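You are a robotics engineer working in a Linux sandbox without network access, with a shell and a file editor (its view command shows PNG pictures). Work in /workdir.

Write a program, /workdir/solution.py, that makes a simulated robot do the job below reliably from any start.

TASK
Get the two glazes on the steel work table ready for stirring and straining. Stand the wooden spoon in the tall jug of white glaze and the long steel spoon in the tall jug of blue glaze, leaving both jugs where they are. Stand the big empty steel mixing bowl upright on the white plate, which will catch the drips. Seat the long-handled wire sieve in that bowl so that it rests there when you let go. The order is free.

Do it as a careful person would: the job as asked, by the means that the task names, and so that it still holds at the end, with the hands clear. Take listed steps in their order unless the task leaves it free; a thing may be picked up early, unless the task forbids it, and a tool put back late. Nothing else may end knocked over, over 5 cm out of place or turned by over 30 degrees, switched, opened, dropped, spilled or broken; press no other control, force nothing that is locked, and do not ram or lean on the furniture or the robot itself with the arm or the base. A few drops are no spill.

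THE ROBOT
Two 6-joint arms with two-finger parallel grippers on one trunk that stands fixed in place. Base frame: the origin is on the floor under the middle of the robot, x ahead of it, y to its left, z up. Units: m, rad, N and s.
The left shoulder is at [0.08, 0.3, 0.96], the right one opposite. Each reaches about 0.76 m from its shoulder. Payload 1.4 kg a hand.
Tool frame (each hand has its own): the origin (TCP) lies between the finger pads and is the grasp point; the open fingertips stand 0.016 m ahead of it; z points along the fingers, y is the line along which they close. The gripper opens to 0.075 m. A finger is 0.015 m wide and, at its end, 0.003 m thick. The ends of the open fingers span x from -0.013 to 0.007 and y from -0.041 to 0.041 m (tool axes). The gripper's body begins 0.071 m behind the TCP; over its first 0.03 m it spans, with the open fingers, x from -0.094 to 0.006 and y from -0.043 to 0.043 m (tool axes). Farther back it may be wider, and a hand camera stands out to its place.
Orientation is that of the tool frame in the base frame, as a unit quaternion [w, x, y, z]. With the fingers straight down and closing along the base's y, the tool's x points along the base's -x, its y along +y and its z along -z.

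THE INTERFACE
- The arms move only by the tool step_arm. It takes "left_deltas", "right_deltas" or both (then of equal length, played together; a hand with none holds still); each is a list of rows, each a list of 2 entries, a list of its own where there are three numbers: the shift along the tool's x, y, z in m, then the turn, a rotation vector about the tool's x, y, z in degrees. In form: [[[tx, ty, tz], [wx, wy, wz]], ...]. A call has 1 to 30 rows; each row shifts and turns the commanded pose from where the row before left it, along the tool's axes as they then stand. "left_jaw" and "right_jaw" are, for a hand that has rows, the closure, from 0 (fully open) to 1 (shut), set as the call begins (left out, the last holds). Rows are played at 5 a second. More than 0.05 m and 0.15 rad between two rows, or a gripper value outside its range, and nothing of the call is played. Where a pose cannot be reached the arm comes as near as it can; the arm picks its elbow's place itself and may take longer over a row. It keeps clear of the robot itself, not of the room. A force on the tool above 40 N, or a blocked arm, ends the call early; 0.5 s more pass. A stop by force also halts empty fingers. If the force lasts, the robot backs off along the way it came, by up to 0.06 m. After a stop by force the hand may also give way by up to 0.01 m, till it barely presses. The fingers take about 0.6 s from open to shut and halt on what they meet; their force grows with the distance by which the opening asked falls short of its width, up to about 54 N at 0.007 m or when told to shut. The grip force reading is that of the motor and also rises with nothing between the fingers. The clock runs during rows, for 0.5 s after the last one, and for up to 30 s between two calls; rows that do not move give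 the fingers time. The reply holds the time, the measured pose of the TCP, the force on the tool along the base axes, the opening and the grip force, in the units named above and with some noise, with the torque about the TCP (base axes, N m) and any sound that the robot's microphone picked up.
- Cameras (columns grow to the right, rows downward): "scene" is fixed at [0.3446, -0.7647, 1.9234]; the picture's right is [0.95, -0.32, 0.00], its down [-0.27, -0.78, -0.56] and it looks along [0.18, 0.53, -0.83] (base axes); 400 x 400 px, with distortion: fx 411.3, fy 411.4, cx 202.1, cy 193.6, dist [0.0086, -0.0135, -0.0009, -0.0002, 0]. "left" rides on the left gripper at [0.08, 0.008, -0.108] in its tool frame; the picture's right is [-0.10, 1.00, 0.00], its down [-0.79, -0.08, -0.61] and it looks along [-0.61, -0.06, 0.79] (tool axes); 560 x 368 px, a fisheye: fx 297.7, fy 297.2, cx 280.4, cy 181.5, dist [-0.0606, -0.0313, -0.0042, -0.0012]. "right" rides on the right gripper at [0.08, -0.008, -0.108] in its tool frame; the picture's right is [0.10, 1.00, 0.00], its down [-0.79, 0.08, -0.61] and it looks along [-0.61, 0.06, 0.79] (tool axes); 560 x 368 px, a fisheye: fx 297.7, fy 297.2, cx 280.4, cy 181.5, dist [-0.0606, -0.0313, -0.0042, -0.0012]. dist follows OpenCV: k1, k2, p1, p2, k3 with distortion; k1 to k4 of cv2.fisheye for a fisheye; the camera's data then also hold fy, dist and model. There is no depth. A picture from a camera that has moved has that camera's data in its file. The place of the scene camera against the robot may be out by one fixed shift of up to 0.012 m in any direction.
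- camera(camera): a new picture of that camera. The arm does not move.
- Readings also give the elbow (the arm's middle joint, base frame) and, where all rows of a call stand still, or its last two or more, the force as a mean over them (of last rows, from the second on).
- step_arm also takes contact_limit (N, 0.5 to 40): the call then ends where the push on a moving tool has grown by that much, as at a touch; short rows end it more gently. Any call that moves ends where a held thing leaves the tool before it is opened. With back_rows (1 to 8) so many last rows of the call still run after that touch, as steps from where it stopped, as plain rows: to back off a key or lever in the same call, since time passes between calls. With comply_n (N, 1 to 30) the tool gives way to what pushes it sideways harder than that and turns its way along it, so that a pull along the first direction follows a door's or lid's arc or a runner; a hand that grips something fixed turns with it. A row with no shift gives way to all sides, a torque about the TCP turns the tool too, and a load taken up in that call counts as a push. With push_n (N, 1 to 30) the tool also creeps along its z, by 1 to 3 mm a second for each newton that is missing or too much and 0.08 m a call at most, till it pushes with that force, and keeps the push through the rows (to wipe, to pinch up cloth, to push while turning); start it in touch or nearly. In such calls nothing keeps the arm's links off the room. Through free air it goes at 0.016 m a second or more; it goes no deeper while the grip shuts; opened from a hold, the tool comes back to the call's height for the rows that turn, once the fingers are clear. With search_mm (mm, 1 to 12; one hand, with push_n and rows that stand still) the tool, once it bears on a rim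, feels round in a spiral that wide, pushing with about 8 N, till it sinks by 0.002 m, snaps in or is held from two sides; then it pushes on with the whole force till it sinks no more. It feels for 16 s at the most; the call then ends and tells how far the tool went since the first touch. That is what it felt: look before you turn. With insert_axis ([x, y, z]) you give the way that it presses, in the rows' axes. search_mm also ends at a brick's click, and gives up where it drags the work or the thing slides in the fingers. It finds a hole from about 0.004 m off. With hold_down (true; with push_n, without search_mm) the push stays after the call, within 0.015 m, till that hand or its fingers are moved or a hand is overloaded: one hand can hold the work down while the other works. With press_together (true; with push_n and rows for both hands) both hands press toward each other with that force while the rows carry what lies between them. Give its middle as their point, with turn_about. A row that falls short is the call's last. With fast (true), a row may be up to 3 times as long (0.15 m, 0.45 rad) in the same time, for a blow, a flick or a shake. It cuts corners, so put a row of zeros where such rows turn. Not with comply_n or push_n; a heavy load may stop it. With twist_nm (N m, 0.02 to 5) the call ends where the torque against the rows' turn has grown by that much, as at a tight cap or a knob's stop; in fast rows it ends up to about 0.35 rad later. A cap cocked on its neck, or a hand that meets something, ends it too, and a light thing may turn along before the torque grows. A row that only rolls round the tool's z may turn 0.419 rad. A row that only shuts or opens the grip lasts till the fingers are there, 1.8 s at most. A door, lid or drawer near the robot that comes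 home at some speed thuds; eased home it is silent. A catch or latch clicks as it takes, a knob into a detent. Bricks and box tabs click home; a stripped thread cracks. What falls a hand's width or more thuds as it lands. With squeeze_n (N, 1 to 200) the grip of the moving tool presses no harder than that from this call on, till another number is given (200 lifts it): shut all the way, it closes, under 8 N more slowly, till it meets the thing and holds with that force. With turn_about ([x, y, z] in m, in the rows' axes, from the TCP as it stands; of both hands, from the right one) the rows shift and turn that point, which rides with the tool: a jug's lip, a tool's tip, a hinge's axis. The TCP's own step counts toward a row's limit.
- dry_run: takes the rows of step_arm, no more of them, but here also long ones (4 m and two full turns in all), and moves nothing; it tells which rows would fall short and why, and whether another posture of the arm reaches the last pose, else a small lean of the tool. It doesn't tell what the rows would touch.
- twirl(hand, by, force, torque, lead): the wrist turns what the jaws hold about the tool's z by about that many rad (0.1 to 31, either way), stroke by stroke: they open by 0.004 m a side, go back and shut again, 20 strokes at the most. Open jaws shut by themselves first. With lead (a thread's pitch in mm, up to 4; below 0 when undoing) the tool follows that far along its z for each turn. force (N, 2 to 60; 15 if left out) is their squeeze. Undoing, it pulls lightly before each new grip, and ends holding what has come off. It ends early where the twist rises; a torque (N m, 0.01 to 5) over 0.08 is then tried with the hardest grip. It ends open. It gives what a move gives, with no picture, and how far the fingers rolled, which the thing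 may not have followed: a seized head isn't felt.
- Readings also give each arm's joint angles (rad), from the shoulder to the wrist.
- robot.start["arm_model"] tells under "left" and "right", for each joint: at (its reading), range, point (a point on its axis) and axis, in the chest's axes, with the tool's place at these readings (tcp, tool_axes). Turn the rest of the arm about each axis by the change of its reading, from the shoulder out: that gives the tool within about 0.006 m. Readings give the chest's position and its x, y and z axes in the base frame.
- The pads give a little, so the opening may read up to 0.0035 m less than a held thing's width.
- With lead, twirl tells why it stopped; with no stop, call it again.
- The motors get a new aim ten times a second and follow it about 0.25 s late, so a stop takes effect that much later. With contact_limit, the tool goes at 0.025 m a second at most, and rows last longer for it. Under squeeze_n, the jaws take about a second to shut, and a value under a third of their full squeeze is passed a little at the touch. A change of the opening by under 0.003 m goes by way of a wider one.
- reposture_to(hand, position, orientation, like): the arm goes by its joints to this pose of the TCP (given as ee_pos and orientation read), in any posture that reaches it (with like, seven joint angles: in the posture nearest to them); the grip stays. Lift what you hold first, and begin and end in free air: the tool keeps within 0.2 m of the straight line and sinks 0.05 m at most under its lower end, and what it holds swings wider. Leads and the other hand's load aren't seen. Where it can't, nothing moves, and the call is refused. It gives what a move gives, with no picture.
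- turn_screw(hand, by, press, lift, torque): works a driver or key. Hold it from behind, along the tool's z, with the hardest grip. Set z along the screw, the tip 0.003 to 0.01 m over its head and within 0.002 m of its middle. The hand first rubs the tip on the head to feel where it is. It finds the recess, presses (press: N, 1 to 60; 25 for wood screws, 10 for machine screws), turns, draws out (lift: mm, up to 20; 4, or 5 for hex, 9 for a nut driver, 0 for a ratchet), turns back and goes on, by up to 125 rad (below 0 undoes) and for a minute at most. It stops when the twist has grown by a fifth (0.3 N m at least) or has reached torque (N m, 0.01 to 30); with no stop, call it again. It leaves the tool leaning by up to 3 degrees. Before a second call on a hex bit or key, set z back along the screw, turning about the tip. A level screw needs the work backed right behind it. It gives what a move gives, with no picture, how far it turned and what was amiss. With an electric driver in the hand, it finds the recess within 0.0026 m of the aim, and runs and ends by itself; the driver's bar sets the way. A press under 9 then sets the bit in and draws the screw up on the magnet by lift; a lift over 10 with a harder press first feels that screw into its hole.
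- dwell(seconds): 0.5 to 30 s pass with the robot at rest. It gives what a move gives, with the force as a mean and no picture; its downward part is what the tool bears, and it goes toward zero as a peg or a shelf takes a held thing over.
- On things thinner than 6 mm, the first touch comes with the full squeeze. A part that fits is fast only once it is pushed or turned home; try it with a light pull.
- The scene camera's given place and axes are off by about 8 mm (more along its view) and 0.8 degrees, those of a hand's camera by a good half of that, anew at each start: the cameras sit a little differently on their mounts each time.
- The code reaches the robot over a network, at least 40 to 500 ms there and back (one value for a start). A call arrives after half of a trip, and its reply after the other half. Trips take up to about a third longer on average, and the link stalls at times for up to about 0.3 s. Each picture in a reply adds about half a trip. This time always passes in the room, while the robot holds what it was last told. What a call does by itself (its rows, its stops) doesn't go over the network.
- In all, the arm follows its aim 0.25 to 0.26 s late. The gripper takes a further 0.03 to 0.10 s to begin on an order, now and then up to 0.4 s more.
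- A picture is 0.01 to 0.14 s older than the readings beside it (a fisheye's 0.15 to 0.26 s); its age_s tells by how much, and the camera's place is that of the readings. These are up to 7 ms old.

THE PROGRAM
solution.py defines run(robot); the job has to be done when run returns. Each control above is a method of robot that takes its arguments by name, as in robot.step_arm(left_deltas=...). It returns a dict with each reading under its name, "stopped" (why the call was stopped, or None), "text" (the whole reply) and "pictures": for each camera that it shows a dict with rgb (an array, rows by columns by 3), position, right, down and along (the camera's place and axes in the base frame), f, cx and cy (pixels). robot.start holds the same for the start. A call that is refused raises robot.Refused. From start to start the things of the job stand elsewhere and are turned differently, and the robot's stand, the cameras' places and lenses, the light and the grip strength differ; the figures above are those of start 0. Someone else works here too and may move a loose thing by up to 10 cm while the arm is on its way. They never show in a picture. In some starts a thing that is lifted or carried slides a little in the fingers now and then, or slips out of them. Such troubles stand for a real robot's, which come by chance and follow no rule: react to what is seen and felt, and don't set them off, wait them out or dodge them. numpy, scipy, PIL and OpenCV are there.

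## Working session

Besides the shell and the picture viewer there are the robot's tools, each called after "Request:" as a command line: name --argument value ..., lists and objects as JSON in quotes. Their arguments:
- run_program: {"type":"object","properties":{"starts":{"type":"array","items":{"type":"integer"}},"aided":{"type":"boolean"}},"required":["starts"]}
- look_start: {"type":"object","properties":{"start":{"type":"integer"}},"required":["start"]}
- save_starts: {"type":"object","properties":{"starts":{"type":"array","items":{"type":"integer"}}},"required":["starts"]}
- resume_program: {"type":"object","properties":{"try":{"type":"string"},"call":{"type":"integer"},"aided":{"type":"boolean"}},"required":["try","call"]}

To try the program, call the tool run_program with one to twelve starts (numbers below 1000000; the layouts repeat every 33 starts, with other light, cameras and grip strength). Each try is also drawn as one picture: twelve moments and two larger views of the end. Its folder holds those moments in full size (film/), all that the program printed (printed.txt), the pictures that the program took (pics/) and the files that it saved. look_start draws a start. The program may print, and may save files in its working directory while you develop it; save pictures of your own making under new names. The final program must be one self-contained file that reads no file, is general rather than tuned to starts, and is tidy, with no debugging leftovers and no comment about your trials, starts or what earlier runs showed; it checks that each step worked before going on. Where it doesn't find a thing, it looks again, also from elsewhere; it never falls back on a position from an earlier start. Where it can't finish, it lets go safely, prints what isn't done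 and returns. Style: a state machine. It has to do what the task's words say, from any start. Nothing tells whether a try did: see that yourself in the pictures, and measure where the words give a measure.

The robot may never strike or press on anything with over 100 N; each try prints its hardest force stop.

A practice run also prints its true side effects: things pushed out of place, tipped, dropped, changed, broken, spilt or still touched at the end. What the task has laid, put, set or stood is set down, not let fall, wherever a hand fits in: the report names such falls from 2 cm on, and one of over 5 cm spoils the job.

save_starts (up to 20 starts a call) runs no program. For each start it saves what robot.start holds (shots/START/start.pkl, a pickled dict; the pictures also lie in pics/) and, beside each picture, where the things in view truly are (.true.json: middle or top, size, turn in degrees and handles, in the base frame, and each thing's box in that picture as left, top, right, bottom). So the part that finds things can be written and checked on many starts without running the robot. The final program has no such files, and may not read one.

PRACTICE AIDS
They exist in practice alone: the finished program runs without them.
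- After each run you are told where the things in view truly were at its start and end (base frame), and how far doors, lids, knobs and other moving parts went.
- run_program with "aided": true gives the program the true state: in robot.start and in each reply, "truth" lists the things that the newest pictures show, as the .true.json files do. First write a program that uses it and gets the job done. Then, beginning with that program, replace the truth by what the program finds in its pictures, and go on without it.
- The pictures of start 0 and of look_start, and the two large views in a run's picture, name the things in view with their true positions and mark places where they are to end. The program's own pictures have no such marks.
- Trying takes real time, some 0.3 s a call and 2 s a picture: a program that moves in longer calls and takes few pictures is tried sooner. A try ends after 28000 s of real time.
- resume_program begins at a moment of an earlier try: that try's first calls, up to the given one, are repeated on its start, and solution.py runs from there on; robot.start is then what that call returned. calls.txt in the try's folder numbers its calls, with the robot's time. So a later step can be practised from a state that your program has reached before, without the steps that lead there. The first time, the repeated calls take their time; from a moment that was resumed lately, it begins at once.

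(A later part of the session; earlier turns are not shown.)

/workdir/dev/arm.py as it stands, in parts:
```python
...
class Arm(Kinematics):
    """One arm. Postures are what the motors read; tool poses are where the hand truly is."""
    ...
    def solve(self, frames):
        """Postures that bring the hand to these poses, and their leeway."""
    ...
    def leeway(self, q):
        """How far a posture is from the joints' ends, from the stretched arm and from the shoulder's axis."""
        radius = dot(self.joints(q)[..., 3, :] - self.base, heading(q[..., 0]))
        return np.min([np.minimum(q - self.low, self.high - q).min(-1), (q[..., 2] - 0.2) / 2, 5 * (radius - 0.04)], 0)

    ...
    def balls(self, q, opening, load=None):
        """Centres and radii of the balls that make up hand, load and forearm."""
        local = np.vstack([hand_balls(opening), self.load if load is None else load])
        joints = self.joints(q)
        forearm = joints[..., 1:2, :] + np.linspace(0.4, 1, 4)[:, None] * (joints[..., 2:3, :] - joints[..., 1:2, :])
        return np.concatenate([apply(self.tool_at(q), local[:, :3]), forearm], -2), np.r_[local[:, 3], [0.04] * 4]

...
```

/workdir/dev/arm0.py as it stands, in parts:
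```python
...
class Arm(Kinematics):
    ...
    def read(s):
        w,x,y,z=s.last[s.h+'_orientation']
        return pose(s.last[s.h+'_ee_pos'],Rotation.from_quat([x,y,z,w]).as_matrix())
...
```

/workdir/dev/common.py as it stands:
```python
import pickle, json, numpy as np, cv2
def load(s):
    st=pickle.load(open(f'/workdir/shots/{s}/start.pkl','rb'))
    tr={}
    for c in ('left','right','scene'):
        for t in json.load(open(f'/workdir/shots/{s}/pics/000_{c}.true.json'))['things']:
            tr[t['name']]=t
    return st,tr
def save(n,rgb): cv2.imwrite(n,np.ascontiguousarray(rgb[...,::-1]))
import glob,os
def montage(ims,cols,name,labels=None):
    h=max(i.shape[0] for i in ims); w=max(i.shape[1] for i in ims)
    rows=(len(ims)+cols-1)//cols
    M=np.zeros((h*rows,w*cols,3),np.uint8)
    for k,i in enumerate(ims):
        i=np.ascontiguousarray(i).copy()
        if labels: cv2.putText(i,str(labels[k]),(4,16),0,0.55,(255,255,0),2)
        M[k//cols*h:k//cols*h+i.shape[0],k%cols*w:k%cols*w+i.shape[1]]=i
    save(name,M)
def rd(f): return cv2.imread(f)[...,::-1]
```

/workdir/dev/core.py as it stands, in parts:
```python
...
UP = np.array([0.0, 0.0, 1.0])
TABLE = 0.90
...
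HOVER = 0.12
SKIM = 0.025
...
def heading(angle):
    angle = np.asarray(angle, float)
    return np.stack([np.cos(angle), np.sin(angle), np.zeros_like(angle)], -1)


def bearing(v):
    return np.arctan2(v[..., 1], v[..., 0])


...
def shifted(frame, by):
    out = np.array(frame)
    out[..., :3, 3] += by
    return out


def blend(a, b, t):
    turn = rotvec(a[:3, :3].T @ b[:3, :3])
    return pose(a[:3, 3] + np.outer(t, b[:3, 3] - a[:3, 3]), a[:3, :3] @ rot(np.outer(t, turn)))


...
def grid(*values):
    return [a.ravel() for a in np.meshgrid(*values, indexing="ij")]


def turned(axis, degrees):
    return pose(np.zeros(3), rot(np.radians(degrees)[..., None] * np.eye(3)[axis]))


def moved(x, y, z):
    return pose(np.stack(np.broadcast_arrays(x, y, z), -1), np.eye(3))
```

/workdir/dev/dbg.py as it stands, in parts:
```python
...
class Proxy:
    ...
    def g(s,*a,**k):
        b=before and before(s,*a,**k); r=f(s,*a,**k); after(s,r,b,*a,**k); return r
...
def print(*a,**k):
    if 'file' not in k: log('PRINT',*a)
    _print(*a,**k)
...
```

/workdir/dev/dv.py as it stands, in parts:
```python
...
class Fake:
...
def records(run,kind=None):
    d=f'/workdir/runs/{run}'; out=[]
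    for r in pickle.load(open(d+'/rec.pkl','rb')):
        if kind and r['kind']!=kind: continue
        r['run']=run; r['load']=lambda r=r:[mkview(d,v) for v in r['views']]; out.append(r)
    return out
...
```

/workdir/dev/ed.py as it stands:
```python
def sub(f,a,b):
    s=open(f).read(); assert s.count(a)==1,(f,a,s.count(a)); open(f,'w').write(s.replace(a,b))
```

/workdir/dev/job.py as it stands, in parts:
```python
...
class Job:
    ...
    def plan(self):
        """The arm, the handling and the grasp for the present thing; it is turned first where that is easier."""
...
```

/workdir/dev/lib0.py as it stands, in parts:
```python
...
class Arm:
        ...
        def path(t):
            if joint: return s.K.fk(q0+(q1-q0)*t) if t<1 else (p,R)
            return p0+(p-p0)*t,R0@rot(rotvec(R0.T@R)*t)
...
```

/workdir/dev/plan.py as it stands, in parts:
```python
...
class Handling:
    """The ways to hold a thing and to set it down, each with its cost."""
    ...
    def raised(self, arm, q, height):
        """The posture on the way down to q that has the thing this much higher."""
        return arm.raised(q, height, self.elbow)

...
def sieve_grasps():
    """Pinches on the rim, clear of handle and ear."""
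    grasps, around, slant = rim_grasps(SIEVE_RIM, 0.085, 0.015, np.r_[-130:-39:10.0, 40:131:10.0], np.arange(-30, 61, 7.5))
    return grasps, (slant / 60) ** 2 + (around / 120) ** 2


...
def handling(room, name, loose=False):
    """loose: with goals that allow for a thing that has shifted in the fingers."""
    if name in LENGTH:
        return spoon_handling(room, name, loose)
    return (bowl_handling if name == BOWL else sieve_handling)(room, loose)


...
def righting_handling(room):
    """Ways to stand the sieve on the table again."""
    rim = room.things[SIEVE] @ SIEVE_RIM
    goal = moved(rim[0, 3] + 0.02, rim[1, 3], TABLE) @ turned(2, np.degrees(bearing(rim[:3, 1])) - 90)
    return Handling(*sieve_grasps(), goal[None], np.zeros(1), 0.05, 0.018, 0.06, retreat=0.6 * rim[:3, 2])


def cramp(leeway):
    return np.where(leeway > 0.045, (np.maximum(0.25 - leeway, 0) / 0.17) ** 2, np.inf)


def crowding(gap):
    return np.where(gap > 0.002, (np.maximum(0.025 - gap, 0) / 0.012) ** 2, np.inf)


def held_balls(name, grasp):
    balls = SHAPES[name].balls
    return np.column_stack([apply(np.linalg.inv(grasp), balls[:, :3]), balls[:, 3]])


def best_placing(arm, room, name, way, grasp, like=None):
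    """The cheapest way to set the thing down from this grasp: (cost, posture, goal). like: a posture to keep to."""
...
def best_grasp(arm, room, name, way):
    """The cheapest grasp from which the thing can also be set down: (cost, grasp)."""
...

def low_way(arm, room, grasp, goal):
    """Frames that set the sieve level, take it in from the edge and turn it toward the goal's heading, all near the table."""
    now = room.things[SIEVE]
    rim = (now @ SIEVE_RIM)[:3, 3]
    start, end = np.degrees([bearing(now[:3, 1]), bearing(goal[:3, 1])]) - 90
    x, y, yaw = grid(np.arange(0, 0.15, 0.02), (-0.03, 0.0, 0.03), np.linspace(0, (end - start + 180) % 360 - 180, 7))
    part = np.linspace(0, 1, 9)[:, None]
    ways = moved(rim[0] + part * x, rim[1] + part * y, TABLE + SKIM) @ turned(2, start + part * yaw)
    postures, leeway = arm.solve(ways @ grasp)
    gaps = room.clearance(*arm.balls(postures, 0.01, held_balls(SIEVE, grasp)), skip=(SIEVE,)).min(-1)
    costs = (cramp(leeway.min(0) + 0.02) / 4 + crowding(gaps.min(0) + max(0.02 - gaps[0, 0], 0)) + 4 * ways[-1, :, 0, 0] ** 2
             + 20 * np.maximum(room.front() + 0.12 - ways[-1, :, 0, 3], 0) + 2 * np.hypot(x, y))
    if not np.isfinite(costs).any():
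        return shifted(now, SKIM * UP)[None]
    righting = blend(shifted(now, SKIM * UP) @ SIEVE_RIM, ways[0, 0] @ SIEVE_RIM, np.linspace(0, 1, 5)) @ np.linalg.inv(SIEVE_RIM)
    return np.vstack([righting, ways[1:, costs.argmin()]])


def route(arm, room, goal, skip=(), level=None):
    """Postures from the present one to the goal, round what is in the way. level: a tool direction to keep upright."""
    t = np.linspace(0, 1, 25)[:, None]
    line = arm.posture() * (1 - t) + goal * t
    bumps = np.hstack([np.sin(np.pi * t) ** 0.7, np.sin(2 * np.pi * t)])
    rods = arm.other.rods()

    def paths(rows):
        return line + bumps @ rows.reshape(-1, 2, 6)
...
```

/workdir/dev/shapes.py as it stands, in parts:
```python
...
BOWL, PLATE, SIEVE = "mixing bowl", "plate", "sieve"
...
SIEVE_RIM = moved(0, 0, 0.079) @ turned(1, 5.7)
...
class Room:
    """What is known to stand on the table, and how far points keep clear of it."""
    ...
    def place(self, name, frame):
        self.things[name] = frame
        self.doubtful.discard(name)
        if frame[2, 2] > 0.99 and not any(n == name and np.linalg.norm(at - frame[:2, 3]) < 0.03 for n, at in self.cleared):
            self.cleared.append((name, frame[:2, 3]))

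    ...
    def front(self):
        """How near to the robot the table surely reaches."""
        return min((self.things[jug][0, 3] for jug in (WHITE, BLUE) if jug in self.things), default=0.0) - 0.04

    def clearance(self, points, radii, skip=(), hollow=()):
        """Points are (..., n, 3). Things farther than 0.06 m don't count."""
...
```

Request:
run_program --starts '[223,228,200]' --aided true

```text
start 223: the program ran to its end; ended at 601 s after 347 calls; force stops 0; side effects: none; picture: runs/035_start223/film.png
truly, at the start (base frame, m): wooden spoon middle [0.46, -0.38, 0.908], turned 90.0 degrees; white glaze jug middle [0.482, -0.151, 1.002], turned -75.0 degrees; serving spoon middle [0.52, -0.4, 0.911], turned 90.0 degrees; blue glaze jug middle [0.492, -0.018, 1.0], turned 16.0 degrees; steel mixing bowl middle [0.65, -0.4, 0.962], turned 90.0 degrees; plate top [0.515, 0.21, 0.905], turned 90.0 degrees; sieve middle [0.526, 0.535, 0.946], turned 176.0 degrees; teal gel colour middle [0.478, -0.597, 0.956], turned 85.0 degrees; white plate middle [0.515, 0.21, 0.913], turned 90.0 degrees; egg yellow gel colour middle [0.49, -0.649, 0.956], turned 100.0 degrees; lid middle [0.478, -0.597, 1.008], turned 85.0 degrees; white gel colour middle [0.478, -0.701, 0.956], turned 115.0 degrees; lid middle [0.49, -0.649, 1.008], turned 100.0 degrees; lid middle [0.478, -0.701, 1.008], turned 115.0 degrees; red rubber spatula middle [0.534, -0.817, 1.02], turned 101.0 degrees; utensil crock middle [0.54, -0.84, 0.98], turned 90.0 degrees
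truly, at the end (base frame, m): wooden spoon middle [0.46, -0.38, 0.908], turned 90.0 degrees; white glaze jug middle [0.482, -0.151, 1.002], turned -75.0 degrees; serving spoon middle [0.52, -0.4, 0.911], turned 90.0 degrees; blue glaze jug middle [0.49, -0.026, 1.0], turned 16.0 degrees; steel mixing bowl middle [0.518, 0.211, 0.967], turned 144.0 degrees; plate top [0.515, 0.21, 0.905], turned 90.0 degrees; sieve middle [0.492, 0.137, 0.99], turned -113.0 degrees; lid middle [0.478, -0.597, 1.008], turned 85.0 degrees; lid middle [0.49, -0.649, 1.008], turned 100.0 degrees; lid middle [0.478, -0.701, 1.008], turned 115.0 degrees; teal gel colour middle [0.478, -0.597, 0.956], turned 85.0 degrees; egg yellow gel colour middle [0.49, -0.649, 0.956], turned 100.0 degrees
CARRY: left at the edge on purpose
ALIGN: the mixing bowl is not where it was
Not done: the wooden spoon is not seen in the white jug.
Not done: the steel spoon is not seen in the blue jug.

start 228: the program ran to its end; ended at 277 s after 137 calls; force stops 0; side effects: none; picture: runs/035_start228/film.png
truly, at the start (base frame, m): wooden spoon middle [0.46, -0.43, 0.908], turned 90.0 degrees; white glaze jug middle [0.482, -0.201, 1.002], turned -75.0 degrees; griddle stand middle [-1.065, -0.272, 0.325], turned 90.0 degrees; serving spoon middle [0.52, -0.45, 0.911], turned 90.0 degrees; blue glaze jug middle [0.492, -0.068, 1.0], turned 16.0 degrees; steel mixing bowl middle [0.65, -0.45, 0.962], turned 90.0 degrees; plate top [0.515, 0.16, 0.905], turned 90.0 degrees; sieve middle [0.411, 0.503, 0.946], turned -155.0 degrees; white plate middle [0.515, 0.16, 0.913], turned 90.0 degrees; teal gel colour middle [0.478, -0.647, 0.956], turned 85.0 degrees; large sponge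 crumb middle [0.492, 0.012, 0.904], turned 110.0 degrees; lid middle [0.478, -0.647, 1.008], turned 85.0 degrees; egg yellow gel colour middle [0.49, -0.699, 0.956], turned 100.0 degrees; lid middle [0.49, -0.699, 1.008], turned 100.0 degrees; white gel colour middle [0.478, -0.751, 0.956], turned 115.0 degrees; lid middle [0.478, -0.751, 1.008], turned 115.0 degrees
truly, at the end (base frame, m): wooden spoon middle [0.46, -0.43, 0.908], turned 90.0 degrees; white glaze jug middle [0.482, -0.201, 1.002], turned -75.0 degrees; griddle stand middle [-1.065, -0.272, 0.325], turned 90.0 degrees; serving spoon middle [0.52, -0.45, 0.911], turned 90.0 degrees; blue glaze jug middle [0.492, -0.068, 1.0], turned 16.0 degrees; steel mixing bowl middle [0.515, 0.181, 0.967], turned 136.0 degrees; sieve middle [0.482, 0.254, 0.991], turned 116.0 degrees; lid middle [0.478, -0.647, 1.008], turned 85.0 degrees; lid middle [0.49, -0.699, 1.008], turned 100.0 degrees; teal gel colour middle [0.478, -0.647, 0.956], turned 85.0 degrees
Not done: the wooden spoon is not seen in the white jug.
Not done: the steel spoon is not seen in the blue jug.

start 200: the program ran to its end; ended at 621 s after 300 calls; force stops 0; side effects: none; picture: runs/035_start200/film.png
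truly, at the start (base frame, m): wooden spoon middle [0.46, -0.38, 0.908], turned 90.0 degrees; white glaze jug middle [0.482, -0.151, 1.002], turned -75.0 degrees; serving spoon middle [0.52, -0.4, 0.911], turned 90.0 degrees; blue glaze jug middle [0.492, -0.018, 1.0], turned 16.0 degrees; steel mixing bowl middle [0.65, -0.4, 0.962], turned 90.0 degrees; plate top [0.515, 0.21, 0.905], turned 90.0 degrees; sieve middle [0.419, 0.556, 0.946], turned -172.0 degrees; teal gel colour middle [0.478, -0.597, 0.956], turned 85.0 degrees; white plate middle [0.515, 0.21, 0.913], turned 90.0 degrees; egg yellow gel colour middle [0.49, -0.649, 0.956], turned 100.0 degrees; lid middle [0.478, -0.597, 1.008], turned 85.0 degrees; white gel colour middle [0.478, -0.701, 0.956], turned 115.0 degrees; lid middle [0.49, -0.649, 1.008], turned 100.0 degrees; lid middle [0.478, -0.701, 1.008], turned 115.0 degrees; red rubber spatula middle [0.534, -0.817, 1.02], turned 101.0 degrees; utensil crock middle [0.54, -0.84, 0.98], turned 90.0 degrees
truly, at the end (base frame, m): wooden spoon middle [0.46, -0.38, 0.908], turned 90.0 degrees; white glaze jug middle [0.482, -0.151, 1.002], turned -75.0 degrees; serving spoon middle [0.52, -0.4, 0.911], turned 90.0 degrees; blue glaze jug middle [0.492, -0.018, 1.0], turned 16.0 degrees; steel mixing bowl middle [0.516, 0.224, 0.967], turned 135.0 degrees; sieve middle [0.451, 1.004, 0.039], turned -68.0 degrees; lid middle [0.478, -0.597, 1.008], turned 85.0 degrees; lid middle [0.49, -0.649, 1.008], turned 100.0 degrees; lid middle [0.478, -0.701, 1.008], turned 115.0 degrees; teal gel colour middle [0.478, -0.597, 0.956], turned 85.0 degrees; egg yellow gel colour middle [0.49, -0.649, 0.956], turned 100.0 degrees
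CARRY: left at the edge on purpose
LOCATE: the sieve is nowhere to be seen
LOCATE: the sieve is nowhere to be seen
Not done: the wooden spoon is not seen in the white jug.
Not done: the steel spoon is not seen in the blue jug.
Not done: the sieve is not seen in the mixing bowl.
```

```bash
cd /workdir/dev && for s in 223 200; do echo == $s; awk '/EDGE/{s=1} s' ../runs/035_start$s/log.txt | cut -c1-200 | head -60; done; grep EDGE ../runs/035_start228/log.txt
```

```text
== 223
  EDGE 42 160 True
  HELD [0.462, 0.544, 0.925] 162.0 41
  grip 0.02 -> 0.0201 call 110
  grip 0.05 -> 0.0499 call 111
  grip 0.0 -> 0.0 call 113
  LEFT [0.443, 0.543, 0.913] -150.0 64 age 0
PRINT CARRY: left at the edge on purpose
RECOVER sieve call 114 t 224.3
  grip 0.05 -> 0.0502 call 115
LOCATE sieve call 116 t 228.6
  search sieve True 0.77 at [0.503 0.559 0.953] yaw -179 tilt 63 ERR [-9. 13.  7.] h [-13.  37.   5.] true yaw -150 tilt 64 age 0 5.7s
APPROACH sieve call 132 t 249.1
  plan left TURN [0.051 0.063 0.059] [ 0.08 -0.39 -0.92] [ 19.   1. 127. -10.  10.  48.] 0.0s
AIM sieve call 133 t 258.4
  recheck sieve 0.76 seen 69 at [0.501 0.559 0.953] yaw -180 tilt 63 ERR [-11.  13.   7.] h [-15.  38.   5.] true yaw -150 tilt 64 age 0
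  recheck sieve 0.78 seen 63 at [0.501 0.56  0.953] yaw 179 tilt 63 ERR [-11.  15.   7.] h [-15.  40.   5.] true yaw -150 tilt 64 age 0
  sighted 0.92 of 39 [ 4. -1.  1.] at [0.501 0.559 0.952] yaw 179 tilt 63 ERR [-11.  14.   6.] h [-15.  39.   5.] true yaw -150 tilt 64 age 0
GRASP sieve call 141 t 263.9
  grip 0.0 -> 0.0031 call 145
RIGHT sieve call 145 t 270.9
  held sieve 0.39 shift [-2.  1.  2.] turn [ 5. -7. -8.] open 0.0025 at [0.502 0.545 0.913] yaw -170 tilt 12 ERR [-10.  10.   6.] h [-13.  20.  -2.] true yaw -165 tilt 3 age 0 0.4s
  drawn in at [0.49  0.554 0.9  ] yaw -177 tilt 0 ERR [-17.  19.   2.] h [-19.  40.   8.] true yaw -165 tilt 3 age 0 open 0.0025
  grip 0.018 -> 0.0174 call 152
LOCATE sieve call 153 t 288.2
  search sieve True 0.77 at [0.443 0.587 0.952] yaw -125 tilt 63 ERR [-17.   3.   6.] h [-34.  13.   5.] true yaw -101 tilt 64 age 0 4.8s
APPROACH sieve call 169 t 312.7
  plan left TURN [ 0.039 -0.071  0.06 ] [ 0.03  0.3  -0.95] [ 55.  -5. 129.  -6. -20. -25.] 0.0s
AIM sieve call 170 t 321.7
  recheck sieve 0.91 seen 80 at [0.44  0.585 0.952] yaw -126 tilt 63 ERR [-21.   2.   6.] h [-38.  13.   5.] true yaw -101 tilt 64 age 0
  recheck sieve 0.89 seen 78 at [0.44  0.586 0.952] yaw -124 tilt 63 ERR [-20.   2.   6.] h [-37.  12.   5.] true yaw -101 tilt 64 age 0
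  sighted 0.94 of 38 [3. 4. 2.] at [0.437 0.588 0.95 ] yaw -124 tilt 63 ERR [-23.   4.   4.] h [-39.  14.   3.] true yaw -101 tilt 64 age 0
GRASP sieve call 177 t 326.1
  grip 0.0 -> 0.0068 call 183
RIGHT sieve call 183 t 335.1
  held sieve 0.31 shift [ 5. -1.  2.] turn [ 2.  8. -7.] open 0.005 at [0.515 0.501 0.921] yaw -123 tilt 7 ERR [-14.   6.  17.] h [-23.  14.  25.] true yaw -115 tilt 9 age 0 0.5s
  drawn in at [0.514 0.502 0.9  ] yaw -127 tilt 0 ERR [-19.   3. -10.] h [-36.  13. -14.] true yaw -115 tilt 9 age 0 open 0.005
  grip 0.018 -> 0.018 call 190
LOCATE sieve call 191 t 352.2
  search sieve True 0.20 at [0.519 0.488 0.9  ] yaw -118 tilt 0 ERR [-10.  -6.   4.] h [-8. -5. 18.] true yaw -118 tilt 8 age 0 4.8s
APPROACH sieve call 207 t 373.3
  plan left direct [ 0.051 -0.063  0.059] [-0.03  0.32 -0.95] [ 25.  16.  78.  72. -14. 106.] 0.2s
AIM sieve call 208 t 381.3
  recheck sieve 0.60 seen 82 at [0.523 0.492 0.9  ] yaw -119 tilt 0 ERR [-7. -1.  4.] h [-5.  0. 18.] true yaw -118 tilt 8 age 0
  recheck sieve 0.52 seen 75 at [0.523 0.497 0.9  ] yaw -119 tilt 0 ERR [-7.  3.  4.] h [-5.  4. 18.] true yaw -118 tilt 8 age 0
  sighted 0.72 of 44 [  5.   2. -14.] at [0.525 0.497 0.901] yaw -119 tilt 0 ERR [-5.  3.  4.] h [-3.  5. 19.] true yaw -118 tilt 8 age 0
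GRASP sieve call 214 t 384.9
  grip 0.0 -> 0.0059 call 218
CARRY sieve call 218 t 392.0
  held sieve 0.32 shift [ 0. -2.  1.] turn [ 9. -1.  5.] open 0.0059 at [0.546 0.51  0.898] yaw -124 tilt 11 ERR [-7. -0.  3.] h [-14.   7.  19.] true yaw -119 tilt 2 age 0 0.4s
  drawn in at [0.565 0.527 0.9  ] yaw -119 tilt 0 ERR [ 8. 11. -1.] h [ 8. 12.  0.] true yaw -119 tilt 2 age 0 open 0.0059
    !!MOVED mixing bowl [0.513, 0.215, 0.967] 142.0 0 -> [0.512, 0.21, 0.969] 146.0 2 calls 222 223
    !!MOVED blue jug [0.492, -0.018, 1.0] 16.0 0 -> [0.49, -0.026, 1.0] 16.0 0 calls 223 224
    !!MOVED mixing bowl [0.512, 0.21, 0.969] 146.0 2 -> [0.557, 0.211, 0.973] 127.0 8 calls 223 224
  over change inf [-25.  30.  50.  74.  11.  -7.] 0.3s
ALIGN sieve call 224 t 402.5
  held sieve 0.42 shift [ 4. -1. -3.] turn [-6.  3.  3.] open 0.0056 at [0.501 0.199 1.086] yaw -66 tilt 35 ERR [-7. -3.  4.] h [-12.  -6.   4.] true yaw -61 tilt 34 age 0 0.4s
  recheck mixing bowl 0.52 seen 248 None
PRINT ALIGN: the mixing bowl is not where it was
RECOVER sieve call 227 t 402.5
    !!MOVED sieve [0.509, 0.172, 1.153] -61.0 34 -> [0.52, 0.466, 0.947] -125.0 4 calls 227 228
== 200
  EDGE 42 160 True
  HELD [0.461, 0.572, 0.924] 161.0 41
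  grip 0.02 -> 0.0198 call 108
  grip 0.05 -> 0.0496 call 109
  grip 0.0 -> 0.0 call 111
  LEFT [0.444, 0.564, 0.913] 154.0 64 age 0
PRINT CARRY: left at the edge on purpose
RECOVER sieve call 112 t 250.4
  grip 0.05 -> 0.0499 call 113
LOCATE sieve call 114 t 255.4
  search sieve True 0.78 at [0.508 0.543 0.953] yaw -180 tilt 64 ERR [ -4. -22.   5.] h [ -5. -45.   3.] true yaw 154 tilt 64 age 0 5.5s
APPROACH sieve call 130 t 279.7
  plan left TURN [0.051 0.063 0.059] [ 0.08 -0.39 -0.92] [ 18.  -0. 127.  -8.   8.  46.] 0.0s
AIM sieve call 131 t 290.0
  recheck sieve 0.65 seen 70 at [0.504 0.542 0.953] yaw 180 tilt 64 ERR [ -8. -22.   5.] h [ -9. -45.   3.] true yaw 154 tilt 64 age 0
  recheck sieve 0.66 seen 58 at [0.506 0.542 0.953] yaw 178 tilt 64 ERR [ -6. -22.   5.] h [ -7. -44.   3.] true yaw 154 tilt 64 age 0
  sighted 0.92 of 38 [ 1. -3.  9.] at [0.506 0.54  0.951] yaw 178 tilt 64 ERR [ -6. -24.   3.] h [ -7. -46.   1.] true yaw 154 tilt 64 age 0
GRASP sieve call 138 t 295.7
  grip 0.0 -> 0.0056 call 144
RIGHT sieve call 144 t 307.0
  held sieve 0.34 shift [-0. -1. -3.] turn [2. 4. 5.] open 0.0056 at [0.48  0.557 0.921] yaw 176 tilt 4 ERR [ -4. -23.  12.] h [ -9. -52.  16.] true yaw 160 tilt 5 age 0 0.4s
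  drawn in at [0.475 0.569 0.9  ] yaw -180 tilt 0 ERR [-13. -16. -13.] h [-20. -53. -18.] true yaw 160 tilt 5 age 0 open 0.0056
  grip 0.018 -> 0.0177 call 151
LOCATE sieve call 152 t 324.8
    !!MOVED sieve [0.277, 0.569, 0.191] -5.0 83 -> [0.451, 1.004, 0.039] -68.0 15 calls 152 153
    STOP 153 None [('heard', 'thud')]
  search sieve False 0.22 at [0.509 0.381 0.952] yaw -173 tilt 69 ERR [  -7. -629.  872.] h [ -98. -534.  790.] true yaw -68 tilt 15 age 0 5.1s
  search sieve False 0.20 at [0.509 0.374 0.954] yaw -173 tilt 68 ERR [  -7. -637.  875.] h [ -99. -542.  794.] true yaw -68 tilt 15 age 0 6.3s
  search sieve False 0.21 at [0.511 0.37  0.944] yaw -173 tilt 65 ERR [  -7. -642.  869.] h [-104. -548.  791.] true yaw -68 tilt 15 age 0 9.0s
  search mixing bowl True 0.83 at [0.512 0.222 0.905] yaw 0 tilt 0 ERR [-4. -2.  1.] true yaw 135 tilt 0 age 0 3.5s
  seated 0.18 at [0.538 0.271 0.935] yaw 66 tilt 22 ERR [ 103. -697.  962.] h [ 103. -509. 1029.] true yaw -68 tilt 15 age 0
PRINT LOCATE: the sieve is nowhere to be seen
RECOVER sieve call 245 t 494.9
  grip 0.05 -> 0.0499 call 246
LOCATE sieve call 247 t 514.4
  search sieve False 0.28 at [0.818 0.311 0.9  ] yaw 55 tilt 0 ERR [ 402. -644.  908.] h [ 426. -455.  936.] true yaw -68 tilt 15 age 0 5.7s
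  search mixing bowl True 0.83 at [0.512 0.222 0.905] yaw -0 tilt 0 ERR [-4. -2.  1.] true yaw 135 tilt 0 age 0 4.6s
  seated 0.17 at [0.538 0.269 0.935] yaw 63 tilt 21 ERR [ 106. -699.  961.] h [ 110. -512. 1027.] true yaw -68 tilt 15 age 0
PRINT LOCATE: the sieve is nowhere to be seen
RECOVER sieve call 296 t 600.0
  grip 0.05 -> 0.0502 call 297
FINISH sieve call 298 t 617.9
PRINT Not done: the wooden spoon is not seen in the white jug.
PRINT Not done: the steel spoon is not seen in the blue jug.
PRINT Not done: the sieve is not seen in the mixing bowl.
END 300 620.7 {'wooden spoon': 8, 'steel spoon': 8, 'mixing bowl': 1, 'sieve': 8} cpu 86
  EDGE 35 150 False
```

```bash
cd /workdir/dev && cat p13.py | head -40; cat > q2.py <<'E'
from dv import *
st,_=load(0)
A={h:Arm(Fake(st),h) for h in('right','left')}
a=A['left']; b=A['right']; a.other=b; b.other=a
for run in ('035_start223','032_start326','035_start228'):
    r=[r for r in records(run) if r['kind']=='held' and r['args'][1]==SIEVE][0]
    room=Room()
    for n,F in r['things'].items(): room.place(n,F)
    py=room.things[PLATE][1,3]; print(run,'front %.3f'%room.front(),'plate y %.3f'%py)
    for dy in (0.24,0.3,0.36,0.44):
        o='  dy %.2f'%dy
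        for yaw in (130,155,180,205,230):
            room.things[SIEVE]=moved(room.front()-0.003,py+dy,TABLE+0.087)@turned(2,yaw*1.0)@turned(1,70.0)@np.linalg.inv(SIEVE_RIM)
            w=righting_handling(room); c1,_=best_grasp(a,room,SIEVE,w)
            w2=handling(room,SIEVE); w2.retreat=w.retreat; c2,g=best_grasp(a,room,SIEVE,w2)
            w3=handling(room,SIEVE,True); w3.retreat=w.retreat; c3,g=best_grasp(a,room,SIEVE,w3)
            o+=' | %4.1f %4.1f %4.1f'%(c1,c2,c3)
        print(o)
E
OMP_NUM_THREADS=1 python3 q2.py
```

```text
from dv import *
for s in (0,5,13):
  st,tr=load(s); A=[Arm(Fake(st),h) for h in ('right','left')]; room=truth_room(tr)
  for name,yaw in ((WOODEN,-5),(STEEL,26)): room.place(name,moved(*room.things[TARGET[name]][:3,3])@turned(2,yaw)@moved(0,0,0.009)@turned(1,108.0)@moved(-LENGTH[name]/2,0,-0.008))
  for arm in A:
    o=[]
    for az in range(-55,56,10):
        q,sl=arm.inverse(arm.aim(az,0.27,1.23,50,0,0)); o.append(room.clearance(*arm.balls(q,0.004)).min())
    print(s,arm.hand,np.degrees(q).round(),'%.2f %.2f'%(sl,arm.leeway(q)),np.round(o,3))
035_start223 front 0.445 plate y 0.209
  dy 0.24 |  1.0  6.0  5.8 |  5.0  8.0  7.8 |  inf  inf  inf |  0.9  inf  inf |  0.4  inf  inf
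  dy 0.30 |  0.5  6.0  5.8 |  0.4  inf  inf |  0.6  inf  inf |  1.4  inf  inf |  0.6  inf  inf
  dy 0.36 |  0.5  6.0  5.9 |  0.4  7.2  7.1 |  0.4  inf  inf |  1.4  inf  inf |  1.3  inf  inf
  dy 0.44 |  0.7  7.9  7.8 |  0.4  6.2  6.0 |  0.4  inf  inf |  1.8  inf  inf |  2.5  inf  inf
032_start326 front 0.390 plate y 0.113
  dy 0.24 |  1.2  6.1  5.9 |  2.0  inf  inf |  0.8  inf  inf |  0.4  inf  inf |  0.4  inf  inf
  dy 0.30 |  0.5  6.1  5.9 |  0.4  7.0  7.0 |  0.6  inf  inf |  0.6  inf  inf |  0.4  inf  inf
  dy 0.36 |  0.5  6.1  5.9 |  0.4  8.0  7.9 |  0.4  inf  inf |  0.7  inf  inf |  0.4  inf  inf
  dy 0.44 |  0.5  7.0  6.7 |  0.4  6.3  6.1 |  0.4  inf  inf |  0.8  inf  inf |  0.7  inf  inf
035_start228 front 0.447 plate y 0.160
  dy 0.24 |  inf  6.0  5.8 |  inf  inf  inf |  3.7  inf  inf |  2.5  inf  inf |  2.6  inf  inf
  dy 0.30 |  0.4  6.0  5.8 |  0.5  7.3  7.3 |  1.4  inf  inf |  1.1  inf  inf |  0.4  inf  inf
  dy 0.36 |  0.5  6.0  5.8 |  0.4  8.2  8.1 |  0.4  inf  inf |  1.3  inf  inf |  0.7  inf  inf
  dy 0.44 |  0.5  7.0  6.8 |  0.4  6.9  6.8 |  0.4  inf  inf |  1.8  inf  inf |  1.5  inf  inf
```

```bash
cd /workdir/dev && python3 - <<'E'
from ed import sub
sub('plan.py','''    """Ways to stand the sieve on the table again."""
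    rim = room.things[SIEVE] @ SIEVE_RIM
    goal = moved(rim[0, 3] + 0.02, rim[1, 3], TABLE) @ turned(2, np.degrees(bearing(rim[:3, 1])) - 90)
    return Handling(*sieve_grasps(), goal[None], np.zeros(1), 0.05, 0.018, 0.06, retreat=0.6 * rim[:3, 2])
''','''    """Ways to stand the sieve on the table again, well in from the edge."""
    rim = room.things[SIEVE] @ SIEVE_RIM
    x, yaw = grid(np.arange(0.04, 0.15, 0.02), np.arange(-90, 91, 15.0))
    goals = moved(rim[0, 3] + x, rim[1, 3], TABLE) @ turned(2, np.degrees(bearing(rim[:3, 1])) - 90 + yaw)
    return Handling(*sieve_grasps(), goals, exposure(room, goals), 0.05, 0.018, 0.06, retreat=0.6 * rim[:3, 2])


def exposure(room, frames):
    """The cost of leaving the sieve near the table's edge, or with its handle across the table."""
    return 4 * frames[:, 0, 0] ** 2 + 20 * np.maximum(room.front() + 0.12 - frames[:, 0, 3], 0)
''')
sub('plan.py','''    x, y, yaw = grid(np.arange(0, 0.15, 0.02), (-0.03, 0.0, 0.03), np.linspace(0, (end - start + 180) % 360 - 180, 7))''','''    x, y, yaw = grid(np.arange(0, 0.15, 0.02), np.arange(-0.06, 0.07, 0.03), np.linspace(0, (end - start + 180) % 360 - 180, 7))''')
sub('plan.py','''    gaps = room.clearance(*arm.balls(postures, 0.01, held_balls(SIEVE, grasp)), skip=(SIEVE,)).min(-1)
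    costs = (cramp(leeway.min(0) + 0.02) / 4 + crowding(gaps.min(0) + max(0.02 - gaps[0, 0], 0)) + 4 * ways[-1, :, 0, 0] ** 2
             + 20 * np.maximum(room.front() + 0.12 - ways[-1, :, 0, 3], 0) + 2 * np.hypot(x, y))
''','''    postures = np.vstack([postures, np.linspace(postures[-1], arm.raised(postures[-1], HOVER), 5)])
    gaps = room.clearance(*arm.balls(postures, 0.01, held_balls(SIEVE, grasp)), skip=(SIEVE,)).min(-1)
    costs = (cramp(leeway.min(0) + 0.02) / 4 + crowding(gaps.min(0) + max(0.02 - gaps[0, 0], 0))
             + exposure(room, ways[-1]) + 2 * np.hypot(x, y))
''')
E
cat > q3.py <<'E'
from dv import *
st,_=load(0)
A={h:Arm(Fake(st),h) for h in('right','left')}
a=A['left']; b=A['right']; a.other=b; b.other=a
for run in ('035_start223','035_start200','032_start326','035_start228'):
    rs=records(run)
    r=[r for r in rs if r['kind']=='held' and r['args'][1]==SIEVE][0]
    room=Room()
    for q in rs:
        if q['n']<=r['n']:
            for n,F in q['things'].items(): room.place(n,F)
    py=room.things[PLATE][1,3]; print(run,'front %.3f'%room.front(),'plate y %.3f'%py)
    for dy in (0.24,0.3,0.36,0.44):
        o='  dy %.2f'%dy
        for yaw in (130,155,180,205,230):
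            room.things[SIEVE]=moved(room.front()-0.003,py+dy,TABLE+0.087)@turned(2,yaw*1.0)@turned(1,70.0)@np.linalg.inv(SIEVE_RIM)
            t0=time.time(); w=righting_handling(room); c1,g=best_grasp(a,room,SIEVE,w)
            if g is None: o+=' |  -------------------'; continue
            goal=best_placing(a,room,SIEVE,w,g)[2]; F=low_way(a,room,g,goal)[-1]
            o+=' | %3.1f %3.0f %3.0f > %3.0f %3.0f'%(c1,1000*(goal[0,3]-room.front()),np.degrees(bearing(goal[:3,0]))%360,1000*(F[0,3]-room.front()),np.degrees(bearing(F[:3,0]))%360)
        print(o,'%.1fs'%(time.time()-t0))
E
OMP_NUM_THREADS=1 python3 q3.py
```

```text
035_start223 front 0.445 plate y 0.209
  dy 0.24 | 1.2 137 100 > 137 100 | 1.7 137  95 > 137  95 | 3.7  77 225 >  68 180 | 3.5  37 235 >  62 205 | 3.5  57 230 >  77 230 1.2s
  dy 0.30 | 0.6 117  85 > 137  93 | 0.6 137  95 > 137  95 | 0.7 137  90 >  68 180 | 1.2 137 295 >  62 205 | 0.9 137 290 >  43 230 0.5s
  dy 0.36 | 0.7 117 100 > 137 100 | 0.8 137  95 >  62 155 | 0.8 137  90 >  68 180 | 0.5 137 280 >  62 205 | 0.5 137 275 >  43 230 0.3s
  dy 0.44 | 0.9 117 100 > 137 100 | 0.8 137  95 > 137  95 | 1.1 117 105 >  68 180 | 0.5 117 280 >  62 205 | 0.5 117 275 >  43 230 0.4s
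035_start200 front 0.444 plate y 0.207
  dy 0.24 | 1.7 137 115 > 137 115 | 4.5 117 110 > 137 110 | 5.3  77 225 >  68 180 | 4.8  37 235 >  62 205 | 5.1  37 230 >  37 230 1.3s
  dy 0.30 | 0.6 137  85 > 137  93 | 0.6 137  95 > 137  95 | 0.7 137  90 >  68 180 | 1.7 137 115 >  62 205 | 3.1  37 245 >  77 245 0.9s
  dy 0.36 | 0.7 117 100 > 137 100 | 0.8 137  95 >  62 155 | 0.8 137  90 >  68 180 | 1.2 137 115 >  62 205 | 1.4  97 290 >  43 230 0.6s
  dy 0.44 | 0.9 117 100 > 137 100 | 0.8 137  95 > 137  95 | 1.1 117 105 >  68 180 | 0.5 117 280 >  62 205 | 0.5 117 275 >  43 230 0.3s
032_start326 front 0.390 plate y 0.113
  dy 0.24 | 1.7 117 115 > 137 115 | 1.4 137 110 > 117 110 | 3.2  97 225 >  68 180 | 3.0 137 295 >  77 235 | 2.2 117 305 >  57 242 1.2s
  dy 0.30 | 0.5 137  85 > 137  93 | 0.5 137  95 > 137  95 | 0.6 137  90 > 137  90 | 1.3 137 295 >  62 205 | 2.0 137 305 >  43 230 1.1s
  dy 0.36 | 0.5 137  85 > 137  93 | 0.6 137  95 > 137  95 | 0.6 137  90 >  68 180 | 0.6 137 280 >  62 205 | 0.9 137 290 > 137 270 0.8s
  dy 0.44 | 0.5 137  85 > 137  93 | 0.7 137  95 > 137  95 | 0.4 137 270 >  68 180 | 0.4 137 265 >  62 205 | 0.4 137 275 >  43 230 0.4s
035_start228 front 0.447 plate y 0.160
  dy 0.24 | 2.9 137 115 > 137 115 | 4.6 137  95 > 137  95 | 6.4 137 210 >  97 210 | 4.7 117 295 >  57 235 | 5.8 117 215 > 117 225 1.6s
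  dy 0.30 | 0.5 137  85 > 137  93 | 0.6 137  95 > 137  95 | 0.6 137  90 >  68 180 | 2.1 137 115 >  62 205 | 2.9  97 230 >  77 230 1.2s
  dy 0.36 | 0.6 117  85 > 137  93 | 0.6 137  95 > 137  95 | 0.7 137  90 >  68 180 | 0.6 137 280 >  62 205 | 0.9 117 290 >  43 230 0.6s
  dy 0.44 | 0.7 117  85 > 137  93 | 0.8 137  95 > 137  95 | 0.7 117 270 >  68 180 | 0.4 117 265 >  62 205 | 0.4 137 275 >  43 230 0.4s
```

```bash
cd /workdir/dev && cat > q4.py <<'E'
exec(open('q3.py').read().split("for run in")[0])
rs=records('035_start223'); r=[r for r in rs if r['kind']=='held' and r['args'][1]==SIEVE][0]; room=Room()
for q in rs:
    if q['n']<=r['n']:
        for n,F in q['things'].items(): room.place(n,F)
py=room.things[PLATE][1,3]
for yaw in (180,205,230):
    room.things[SIEVE]=now=moved(room.front()-0.003,py+0.36,TABLE+0.087)@turned(2,yaw*1.0)@turned(1,70.0)@np.linalg.inv(SIEVE_RIM)
    w=righting_handling(room); c1,g=best_grasp(a,room,SIEVE,w); goal=best_placing(a,room,SIEVE,w,g)[2]
    print(yaw,g[:3,3],g[:3,2]); rim=(now@SIEVE_RIM)[:3,3]; end=np.degrees(bearing(goal[:3,0])); part=np.linspace(0,1,9)
    ways=moved(rim[0]+part*0.14,rim[1],TABLE+SKIM)@turned(2,yaw+part*((end-yaw+180)%360-180))
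    q,lw=a.solve(ways@g); print(np.degrees(q[[0,4,8]]).round(),lw,room.clearance(*a.balls(q,0.01,held_balls(SIEVE,g)),skip=(SIEVE,)).min(-1))
    ways=blend(shifted(now,SKIM*UP)@SIEVE_RIM,ways[-1]@SIEVE_RIM,part)@np.linalg.inv(SIEVE_RIM)
    q,lw=a.solve(ways@g); print(np.degrees(q[[0,4,8]]).round(),lw,room.clearance(*a.balls(q,0.01,held_balls(SIEVE,g)),skip=(SIEVE,)).min(-1))
E
OMP_NUM_THREADS=1 python3 q4.py
```

```text
180 [-0.02  0.08  0.07] [ 0.19 -0.15 -0.97]
[[ 20.  62.   0. 126.  12.   7.]
 [ 17.  57.   6. 114.  14.  50.]
 [ 23.  43.  32.  92.   7. 101.]] [-1.04 -1.03 -1.02 -1.01 -0.22 -0.03  0.07  0.14  0.17] [0.06 0.06 0.06 0.06 0.06 0.06 0.06 0.06 0.05]
[[ 30.   2.  93.  33. -15.   6.]
 [ 26.  20.  68.  63. -12.  56.]
 [ 23.  43.  32.  92.   7. 101.]] [0.71 0.67 0.61 0.56 0.5  0.43 0.36 0.28 0.17] [0.06 0.06 0.06 0.06 0.06 0.06 0.06 0.06 0.05]
205 [ 0.05 -0.06  0.06] [ 0.08  0.39 -0.92]
[[  52.   66.    0.  130.  -18.   -7.]
 [  47.   47.   29.  102.  -24.  -53.]
 [  33.   34.   54.   73.  -13. -106.]] [-1.05 -1.03 -1.02 -1.   -0.    0.18  0.32  0.36  0.21] [0.06 0.06 0.06 0.06 0.05 0.02 0.01 0.02 0.05]
[[  59.   25.   84.   27.  -50.   -9.]
 [  47.   20.   87.   36.  -24.  -57.]
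 [  33.   34.   54.   73.  -13. -106.]] [0.63 0.66 0.68 0.68 0.66 0.62 0.56 0.42 0.21] [0.06 0.06 0.06 0.06 0.06 0.06 0.01 0.03 0.05]
230 [ 0.05 -0.06  0.06] [ 0.08  0.39 -0.92]
[[  54.   47.   30.  110.  -23.  -31.]
 [  45.   37.   47.   89.  -23.  -65.]
 [  34.   36.   50.   76.  -15. -100.]] [-0.15 -0.05  0.05  0.14  0.22  0.3   0.34  0.35  0.32] [0.06 0.06 0.06 0.05 0.02 0.01 0.01 0.01 0.03]
[[  55.    9.  110.    3.  -28.  -32.]
 [  42.   15.   91.   36.  -12.  -65.]
 [  34.   36.   50.   76.  -15. -100.]] [0.86 0.83 0.8  0.75 0.69 0.62 0.54 0.45 0.32] [0.06 0.06 0.06 0.06 0.06 0.06 0.02 0.03 0.03]
```

```bash
cd /workdir/dev && python3 - <<'E'
s=open('plan.py').read()
i=s.index('def low_way'); j=s.index('def route')
s=s[:i]+'''def low_way(arm, room, grasp, goal):
    """Frames near the table that set the sieve level, take it in from the edge and turn it toward the goal's heading."""
    rim = shifted(room.things[SIEVE], SKIM * UP) @ SIEVE_RIM
    start, end = np.degrees([bearing(rim[:3, 1]), bearing(goal[:3, 1])]) - 90
    x, y, yaw = grid(np.arange(0, 0.15, 0.02), np.arange(-0.06, 0.07, 0.03),
                     np.linspace(0, (end - start + 180) % 360 - 180, 7))
    ends = moved(rim[0, 3] + x, rim[1, 3] + y, TABLE + SKIM) @ turned(2, start + yaw)
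    ways = np.stack([blend(rim, end, np.linspace(0, 1, 9)) for end in ends @ SIEVE_RIM], 1) @ np.linalg.inv(SIEVE_RIM)
    postures, leeway = arm.solve(ways @ grasp)
    postures = np.vstack([postures, np.linspace(postures[-1], arm.raised(postures[-1], HOVER), 5)])
    gaps = room.clearance(*arm.balls(postures, 0.01, held_balls(SIEVE, grasp)), skip=(SIEVE,)).min(-1)
    costs = (cramp(leeway.min(0) + 0.02) / 4 + crowding(gaps.min(0) + max(0.02 - gaps[0, 0], 0))
             + exposure(room, ends) + 2 * np.hypot(x, y))
    return ways[:, costs.argmin()] if np.isfinite(costs).any() else ways[:1, 0]


'''+s[j:]
open('plan.py','w').write(s)
E
OMP_NUM_THREADS=1 python3 q3.py; cat p12.py | head -40
```

```text
035_start223 front 0.445 plate y 0.209
  dy 0.24 | 1.2 137 100 > 117 100 | 1.7 137  95 > 137  95 | 3.7  77 225 >  57 225 | 3.5  37 235 >  57 235 | 3.5  57 230 >  77 230 1.1s
  dy 0.30 | 0.6 117  85 > 137  93 | 0.6 137  95 > 137  95 | 0.7 137  90 > 117  90 | 1.2 137 295 > 137 295 | 0.9 137 290 > 137 290 0.5s
  dy 0.36 | 0.7 117 100 > 137 100 | 0.8 137  95 > 137  95 | 0.8 137  90 > 137  90 | 0.5 137 280 > 137 268 | 0.5 137 275 > 137 275 0.3s
  dy 0.44 | 0.9 117 100 > 137 100 | 0.8 137  95 > 137  95 | 1.1 117 105 > 117 105 | 0.5 117 280 > 117 268 | 0.5 117 275 > 137 275 0.4s
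035_start200 front 0.444 plate y 0.207
  dy 0.24 | 1.7 137 115 > 137 115 | 4.5 117 110 > 137 110 | 5.3  77 225 >  57 225 | 4.8  37 235 >  37 235 | 5.1  37 230 >  37 230 1.3s
  dy 0.30 | 0.6 137  85 > 137  93 | 0.6 137  95 > 137  95 | 0.7 137  90 > 117  90 | 1.7 137 115 > 117 115 | 3.1  37 245 >  77 245 1.0s
  dy 0.36 | 0.7 117 100 > 137 100 | 0.8 137  95 > 137  95 | 0.8 137  90 > 137  90 | 1.2 137 115 > 137 115 | 1.4  97 290 > 137 280 0.6s
  dy 0.44 | 0.9 117 100 > 137 100 | 0.8 137  95 > 137  95 | 1.1 117 105 > 117 105 | 0.5 117 280 > 117 268 | 0.5 117 275 > 137 275 0.4s
032_start326 front 0.390 plate y 0.113
  dy 0.24 | 1.7 117 115 > 137 115 | 1.4 137 110 > 137 110 | 3.2  97 225 > 117 225 | 3.0 137 295 >  77 235 | 2.2 117 305 >  57 242 1.2s
  dy 0.30 | 0.5 137  85 > 137  93 | 0.5 137  95 > 137  95 | 0.6 137  90 > 137  90 | 1.3 137 295 >  57 250 | 2.0 137 305 > 137 292 1.1s
  dy 0.36 | 0.5 137  85 > 137  93 | 0.6 137  95 > 137  95 | 0.6 137  90 > 137  90 | 0.6 137 280 > 137 268 | 0.9 137 290 > 137 270 0.8s
  dy 0.44 | 0.5 137  85 > 137  93 | 0.7 137  95 > 137  95 | 0.4 137 270 > 137 270 | 0.4 137 265 > 137 265 | 0.4 137 275 > 137 268 0.4s
035_start228 front 0.447 plate y 0.160
  dy 0.24 | 2.9 137 115 > 137 115 | 4.6 137  95 > 137  95 | 6.4 137 210 >  77 210 | 4.7 117 295 >  57 235 | 5.8 117 215 >  97 227 1.5s
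  dy 0.30 | 0.5 137  85 > 137  93 | 0.6 137  95 > 137  95 | 0.6 137  90 > 137  90 | 2.1 137 115 > 117 115 | 2.9  97 230 >  77 230 0.9s
  dy 0.36 | 0.6 117  85 > 137  93 | 0.6 137  95 > 137  95 | 0.7 137  90 > 117  90 | 0.6 137 280 > 137 280 | 0.9 117 290 > 137 280 0.4s
  dy 0.44 | 0.7 117  85 > 137  93 | 0.8 137  95 > 137  95 | 0.7 117 270 > 137 270 | 0.4 117 265 > 137 265 | 0.4 137 275 > 137 268 0.3s
from dv import *
import sys
st,tr=load(4); room=truth_room(tr); arm=Arm(Fake(st),'left')
room.place(BOWL,room.things[PLATE]@moved(0,0,.005))
way=handling(room,SIEVE); ok=np.isfinite(way.grasp_costs); print(ok.sum(),len(ok))
ar=np.degrees(bearing(way.grasps[:,:3,3])).round(-1)
for a in np.unique(ar): print(a,(ok&(ar==a)).sum(),'%.1f'%way.grasp_costs[ar==a].min(),end=' | ')
print()
rim=moved(0,0,0.081)
for y in (0.42,0.55,0.68):
  for yaw in (125,150,180,210,235):
    F=moved(room.front()-0.012,y,TABLE+0.087)@turned(2,float(yaw))@turned(1,70.0)@np.linalg.inv(SIEVE_RIM); room.place(SIEVE,F)
    way=righting_handling(room); c,g=best_grasp(arm,room,SIEVE,way); o='y %.2f yaw %d c %.1f'%(y,yaw,c)
    if g is not None:
        c2,q,goal=best_placing(arm,room,SIEVE,way,g); fr=low_way(arm,room,g,goal); qs,lee=arm.solve(fr@g)
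        o+=' around %.0f pick %s z %s -> yaw %.0f low %d %s yaw %.0f lee %.2f'%(np.degrees(bearing(g[:3,3])),np.degrees(arm.solve(F@g)[0]).round(),(F@g)[:3,2],np.degrees(bearing(goal[:3,0])),len(fr),fr[-1,:3,3],np.degrees(bearing(fr[-1,:3,0])),lee.min())
    print(o)
```

```bash
cd /workdir/dev && cat > q5.py <<'E'
exec(open('q3.py').read().split("for run in")[0])
src=open('bak21/plan.py').read(); exec(src[src.index('def low_way'):src.index('def route')].replace('def low_way','def old_way'))
for d in sorted(glob.glob('/workdir/runs/03[02]_*')):
    run=os.path.basename(d); rs=records(run); room=Room()
    r=[r for r in rs if r['kind']=='recheck' and r['args'][0]==SIEVE][0]
    for q in rs:
        if q['n']<=r['n']:
            for n,F in q['things'].items(): room.place(n,F)
    w=handling(room,SIEVE); c,g=best_grasp(a,room,SIEVE,w); goal=best_placing(a,room,SIEVE,w,g)[2]; o=run+' c %.1f'%c
    for F in (room.things[SIEVE][None],old_way(a,room,g,goal),low_way(a,room,g,goal)):
        q=a.solve(shifted(F[-1],SKIM*UP*(len(F)==1))@g)[0]; gap=room.clearance(*a.balls(np.linspace(q,a.raised(q,HOVER),5),0.01,held_balls(SIEVE,g)),skip=(SIEVE,)).min()
        o+=' | n %2d x %3.0f y %3.0f yaw %3.0f lift %2.0f'%(len(F),1000*(F[-1,0,3]-room.front()),1000*F[-1,1,3],np.degrees(bearing(F[-1,:3,0]))%360,1000*gap)
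    print(o)
E
OMP_NUM_THREADS=1 python3 q5.py
```

```text
030_start300 c 2.5 | n  1 x  33 y 468 yaw 160 lift 42 | n 13 x 113 y 438 yaw  90 lift 36 | n  9 x 113 y 438 yaw  90 lift 36
030_start301 c 2.5 | n  1 x  54 y 432 yaw  86 lift 17 | n 13 x 114 y 432 yaw  90 lift 22 | n  9 x 114 y 432 yaw  90 lift 22
030_start302 c 3.9 | n  1 x 134 y 501 yaw 179 lift 60 | n 13 x 134 y 471 yaw 133 lift 60 | n  9 x 134 y 471 yaw 133 lift 60
030_start303 c 3.3 | n  1 x 138 y 460 yaw 178 lift 60 | n 13 x 138 y 430 yaw 144 lift 59 | n  9 x 138 y 400 yaw 144 lift 32
030_start304 c 2.7 | n  1 x  22 y 505 yaw 175 lift 59 | n 13 x 102 y 475 yaw 104 lift 60 | n  9 x 122 y 445 yaw 104 lift 49
030_start305 c 2.5 | n  1 x  67 y 417 yaw  90 lift 18 | n 13 x 127 y 417 yaw  90 lift 26 | n  9 x 127 y 417 yaw  90 lift 26
030_start306 c 3.3 | n  1 x  39 y 478 yaw 194 lift 60 | n 13 x  99 y 448 yaw 138 lift 60 | n  9 x  79 y 418 yaw 124 lift 33
030_start307 c 3.2 | n  1 x 128 y 412 yaw 182 lift 37 | n 13 x 128 y 412 yaw 146 lift 39 | n  9 x 128 y 412 yaw 146 lift 39
030_start308 c 3.5 | n  1 x  79 y 553 yaw 267 lift 28 | n 13 x 119 y 553 yaw 267 lift 30 | n  9 x 119 y 553 yaw 267 lift 30
030_start309 c 3.4 | n  1 x  36 y 482 yaw 184 lift 60 | n 13 x  96 y 452 yaw 128 lift 60 | n  9 x 116 y 422 yaw 128 lift 46
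030_start310 c 3.5 | n  1 x  30 y 597 yaw 269 lift 22 | n 13 x 130 y 597 yaw 269 lift 28 | n  9 x 130 y 597 yaw 269 lift 28
030_start311 c 4.6 | n  1 x 140 y 476 yaw 185 lift 60 | n 13 x 140 y 446 yaw 152 lift 33 | n  9 x 140 y 446 yaw 152 lift 33
032_start312 c 3.4 | n  1 x 136 y 492 yaw 181 lift 60 | n 13 x 136 y 462 yaw 141 lift 60 | n  9 x 136 y 462 yaw 141 lift 60
032_start313 c 3.5 | n  1 x  72 y 553 yaw 269 lift 28 | n 13 x 132 y 553 yaw 269 lift 34 | n  9 x 132 y 553 yaw 269 lift 34
032_start319 c 2.5 | n  1 x  20 y 460 yaw  86 lift  9 | n 13 x  80 y 490 yaw  90 lift 29 | n  9 x  80 y 490 yaw  90 lift 29
032_start321 c 4.5 | n  1 x 136 y 463 yaw 179 lift 44 | n 13 x 136 y 433 yaw 150 lift 17 | n  9 x 136 y 463 yaw 150 lift 46
032_start324 c 2.7 | n  1 x 140 y 437 yaw 180 lift 60 | n 13 x 140 y 437 yaw 135 lift 60 | n  9 x 140 y 377 yaw 120 lift 55
032_start326 c 2.5 | n  1 x  68 y 373 yaw  90 lift 17 | n 13 x 128 y 373 yaw  90 lift 21 | n  9 x 128 y 373 yaw  90 lift 21
```

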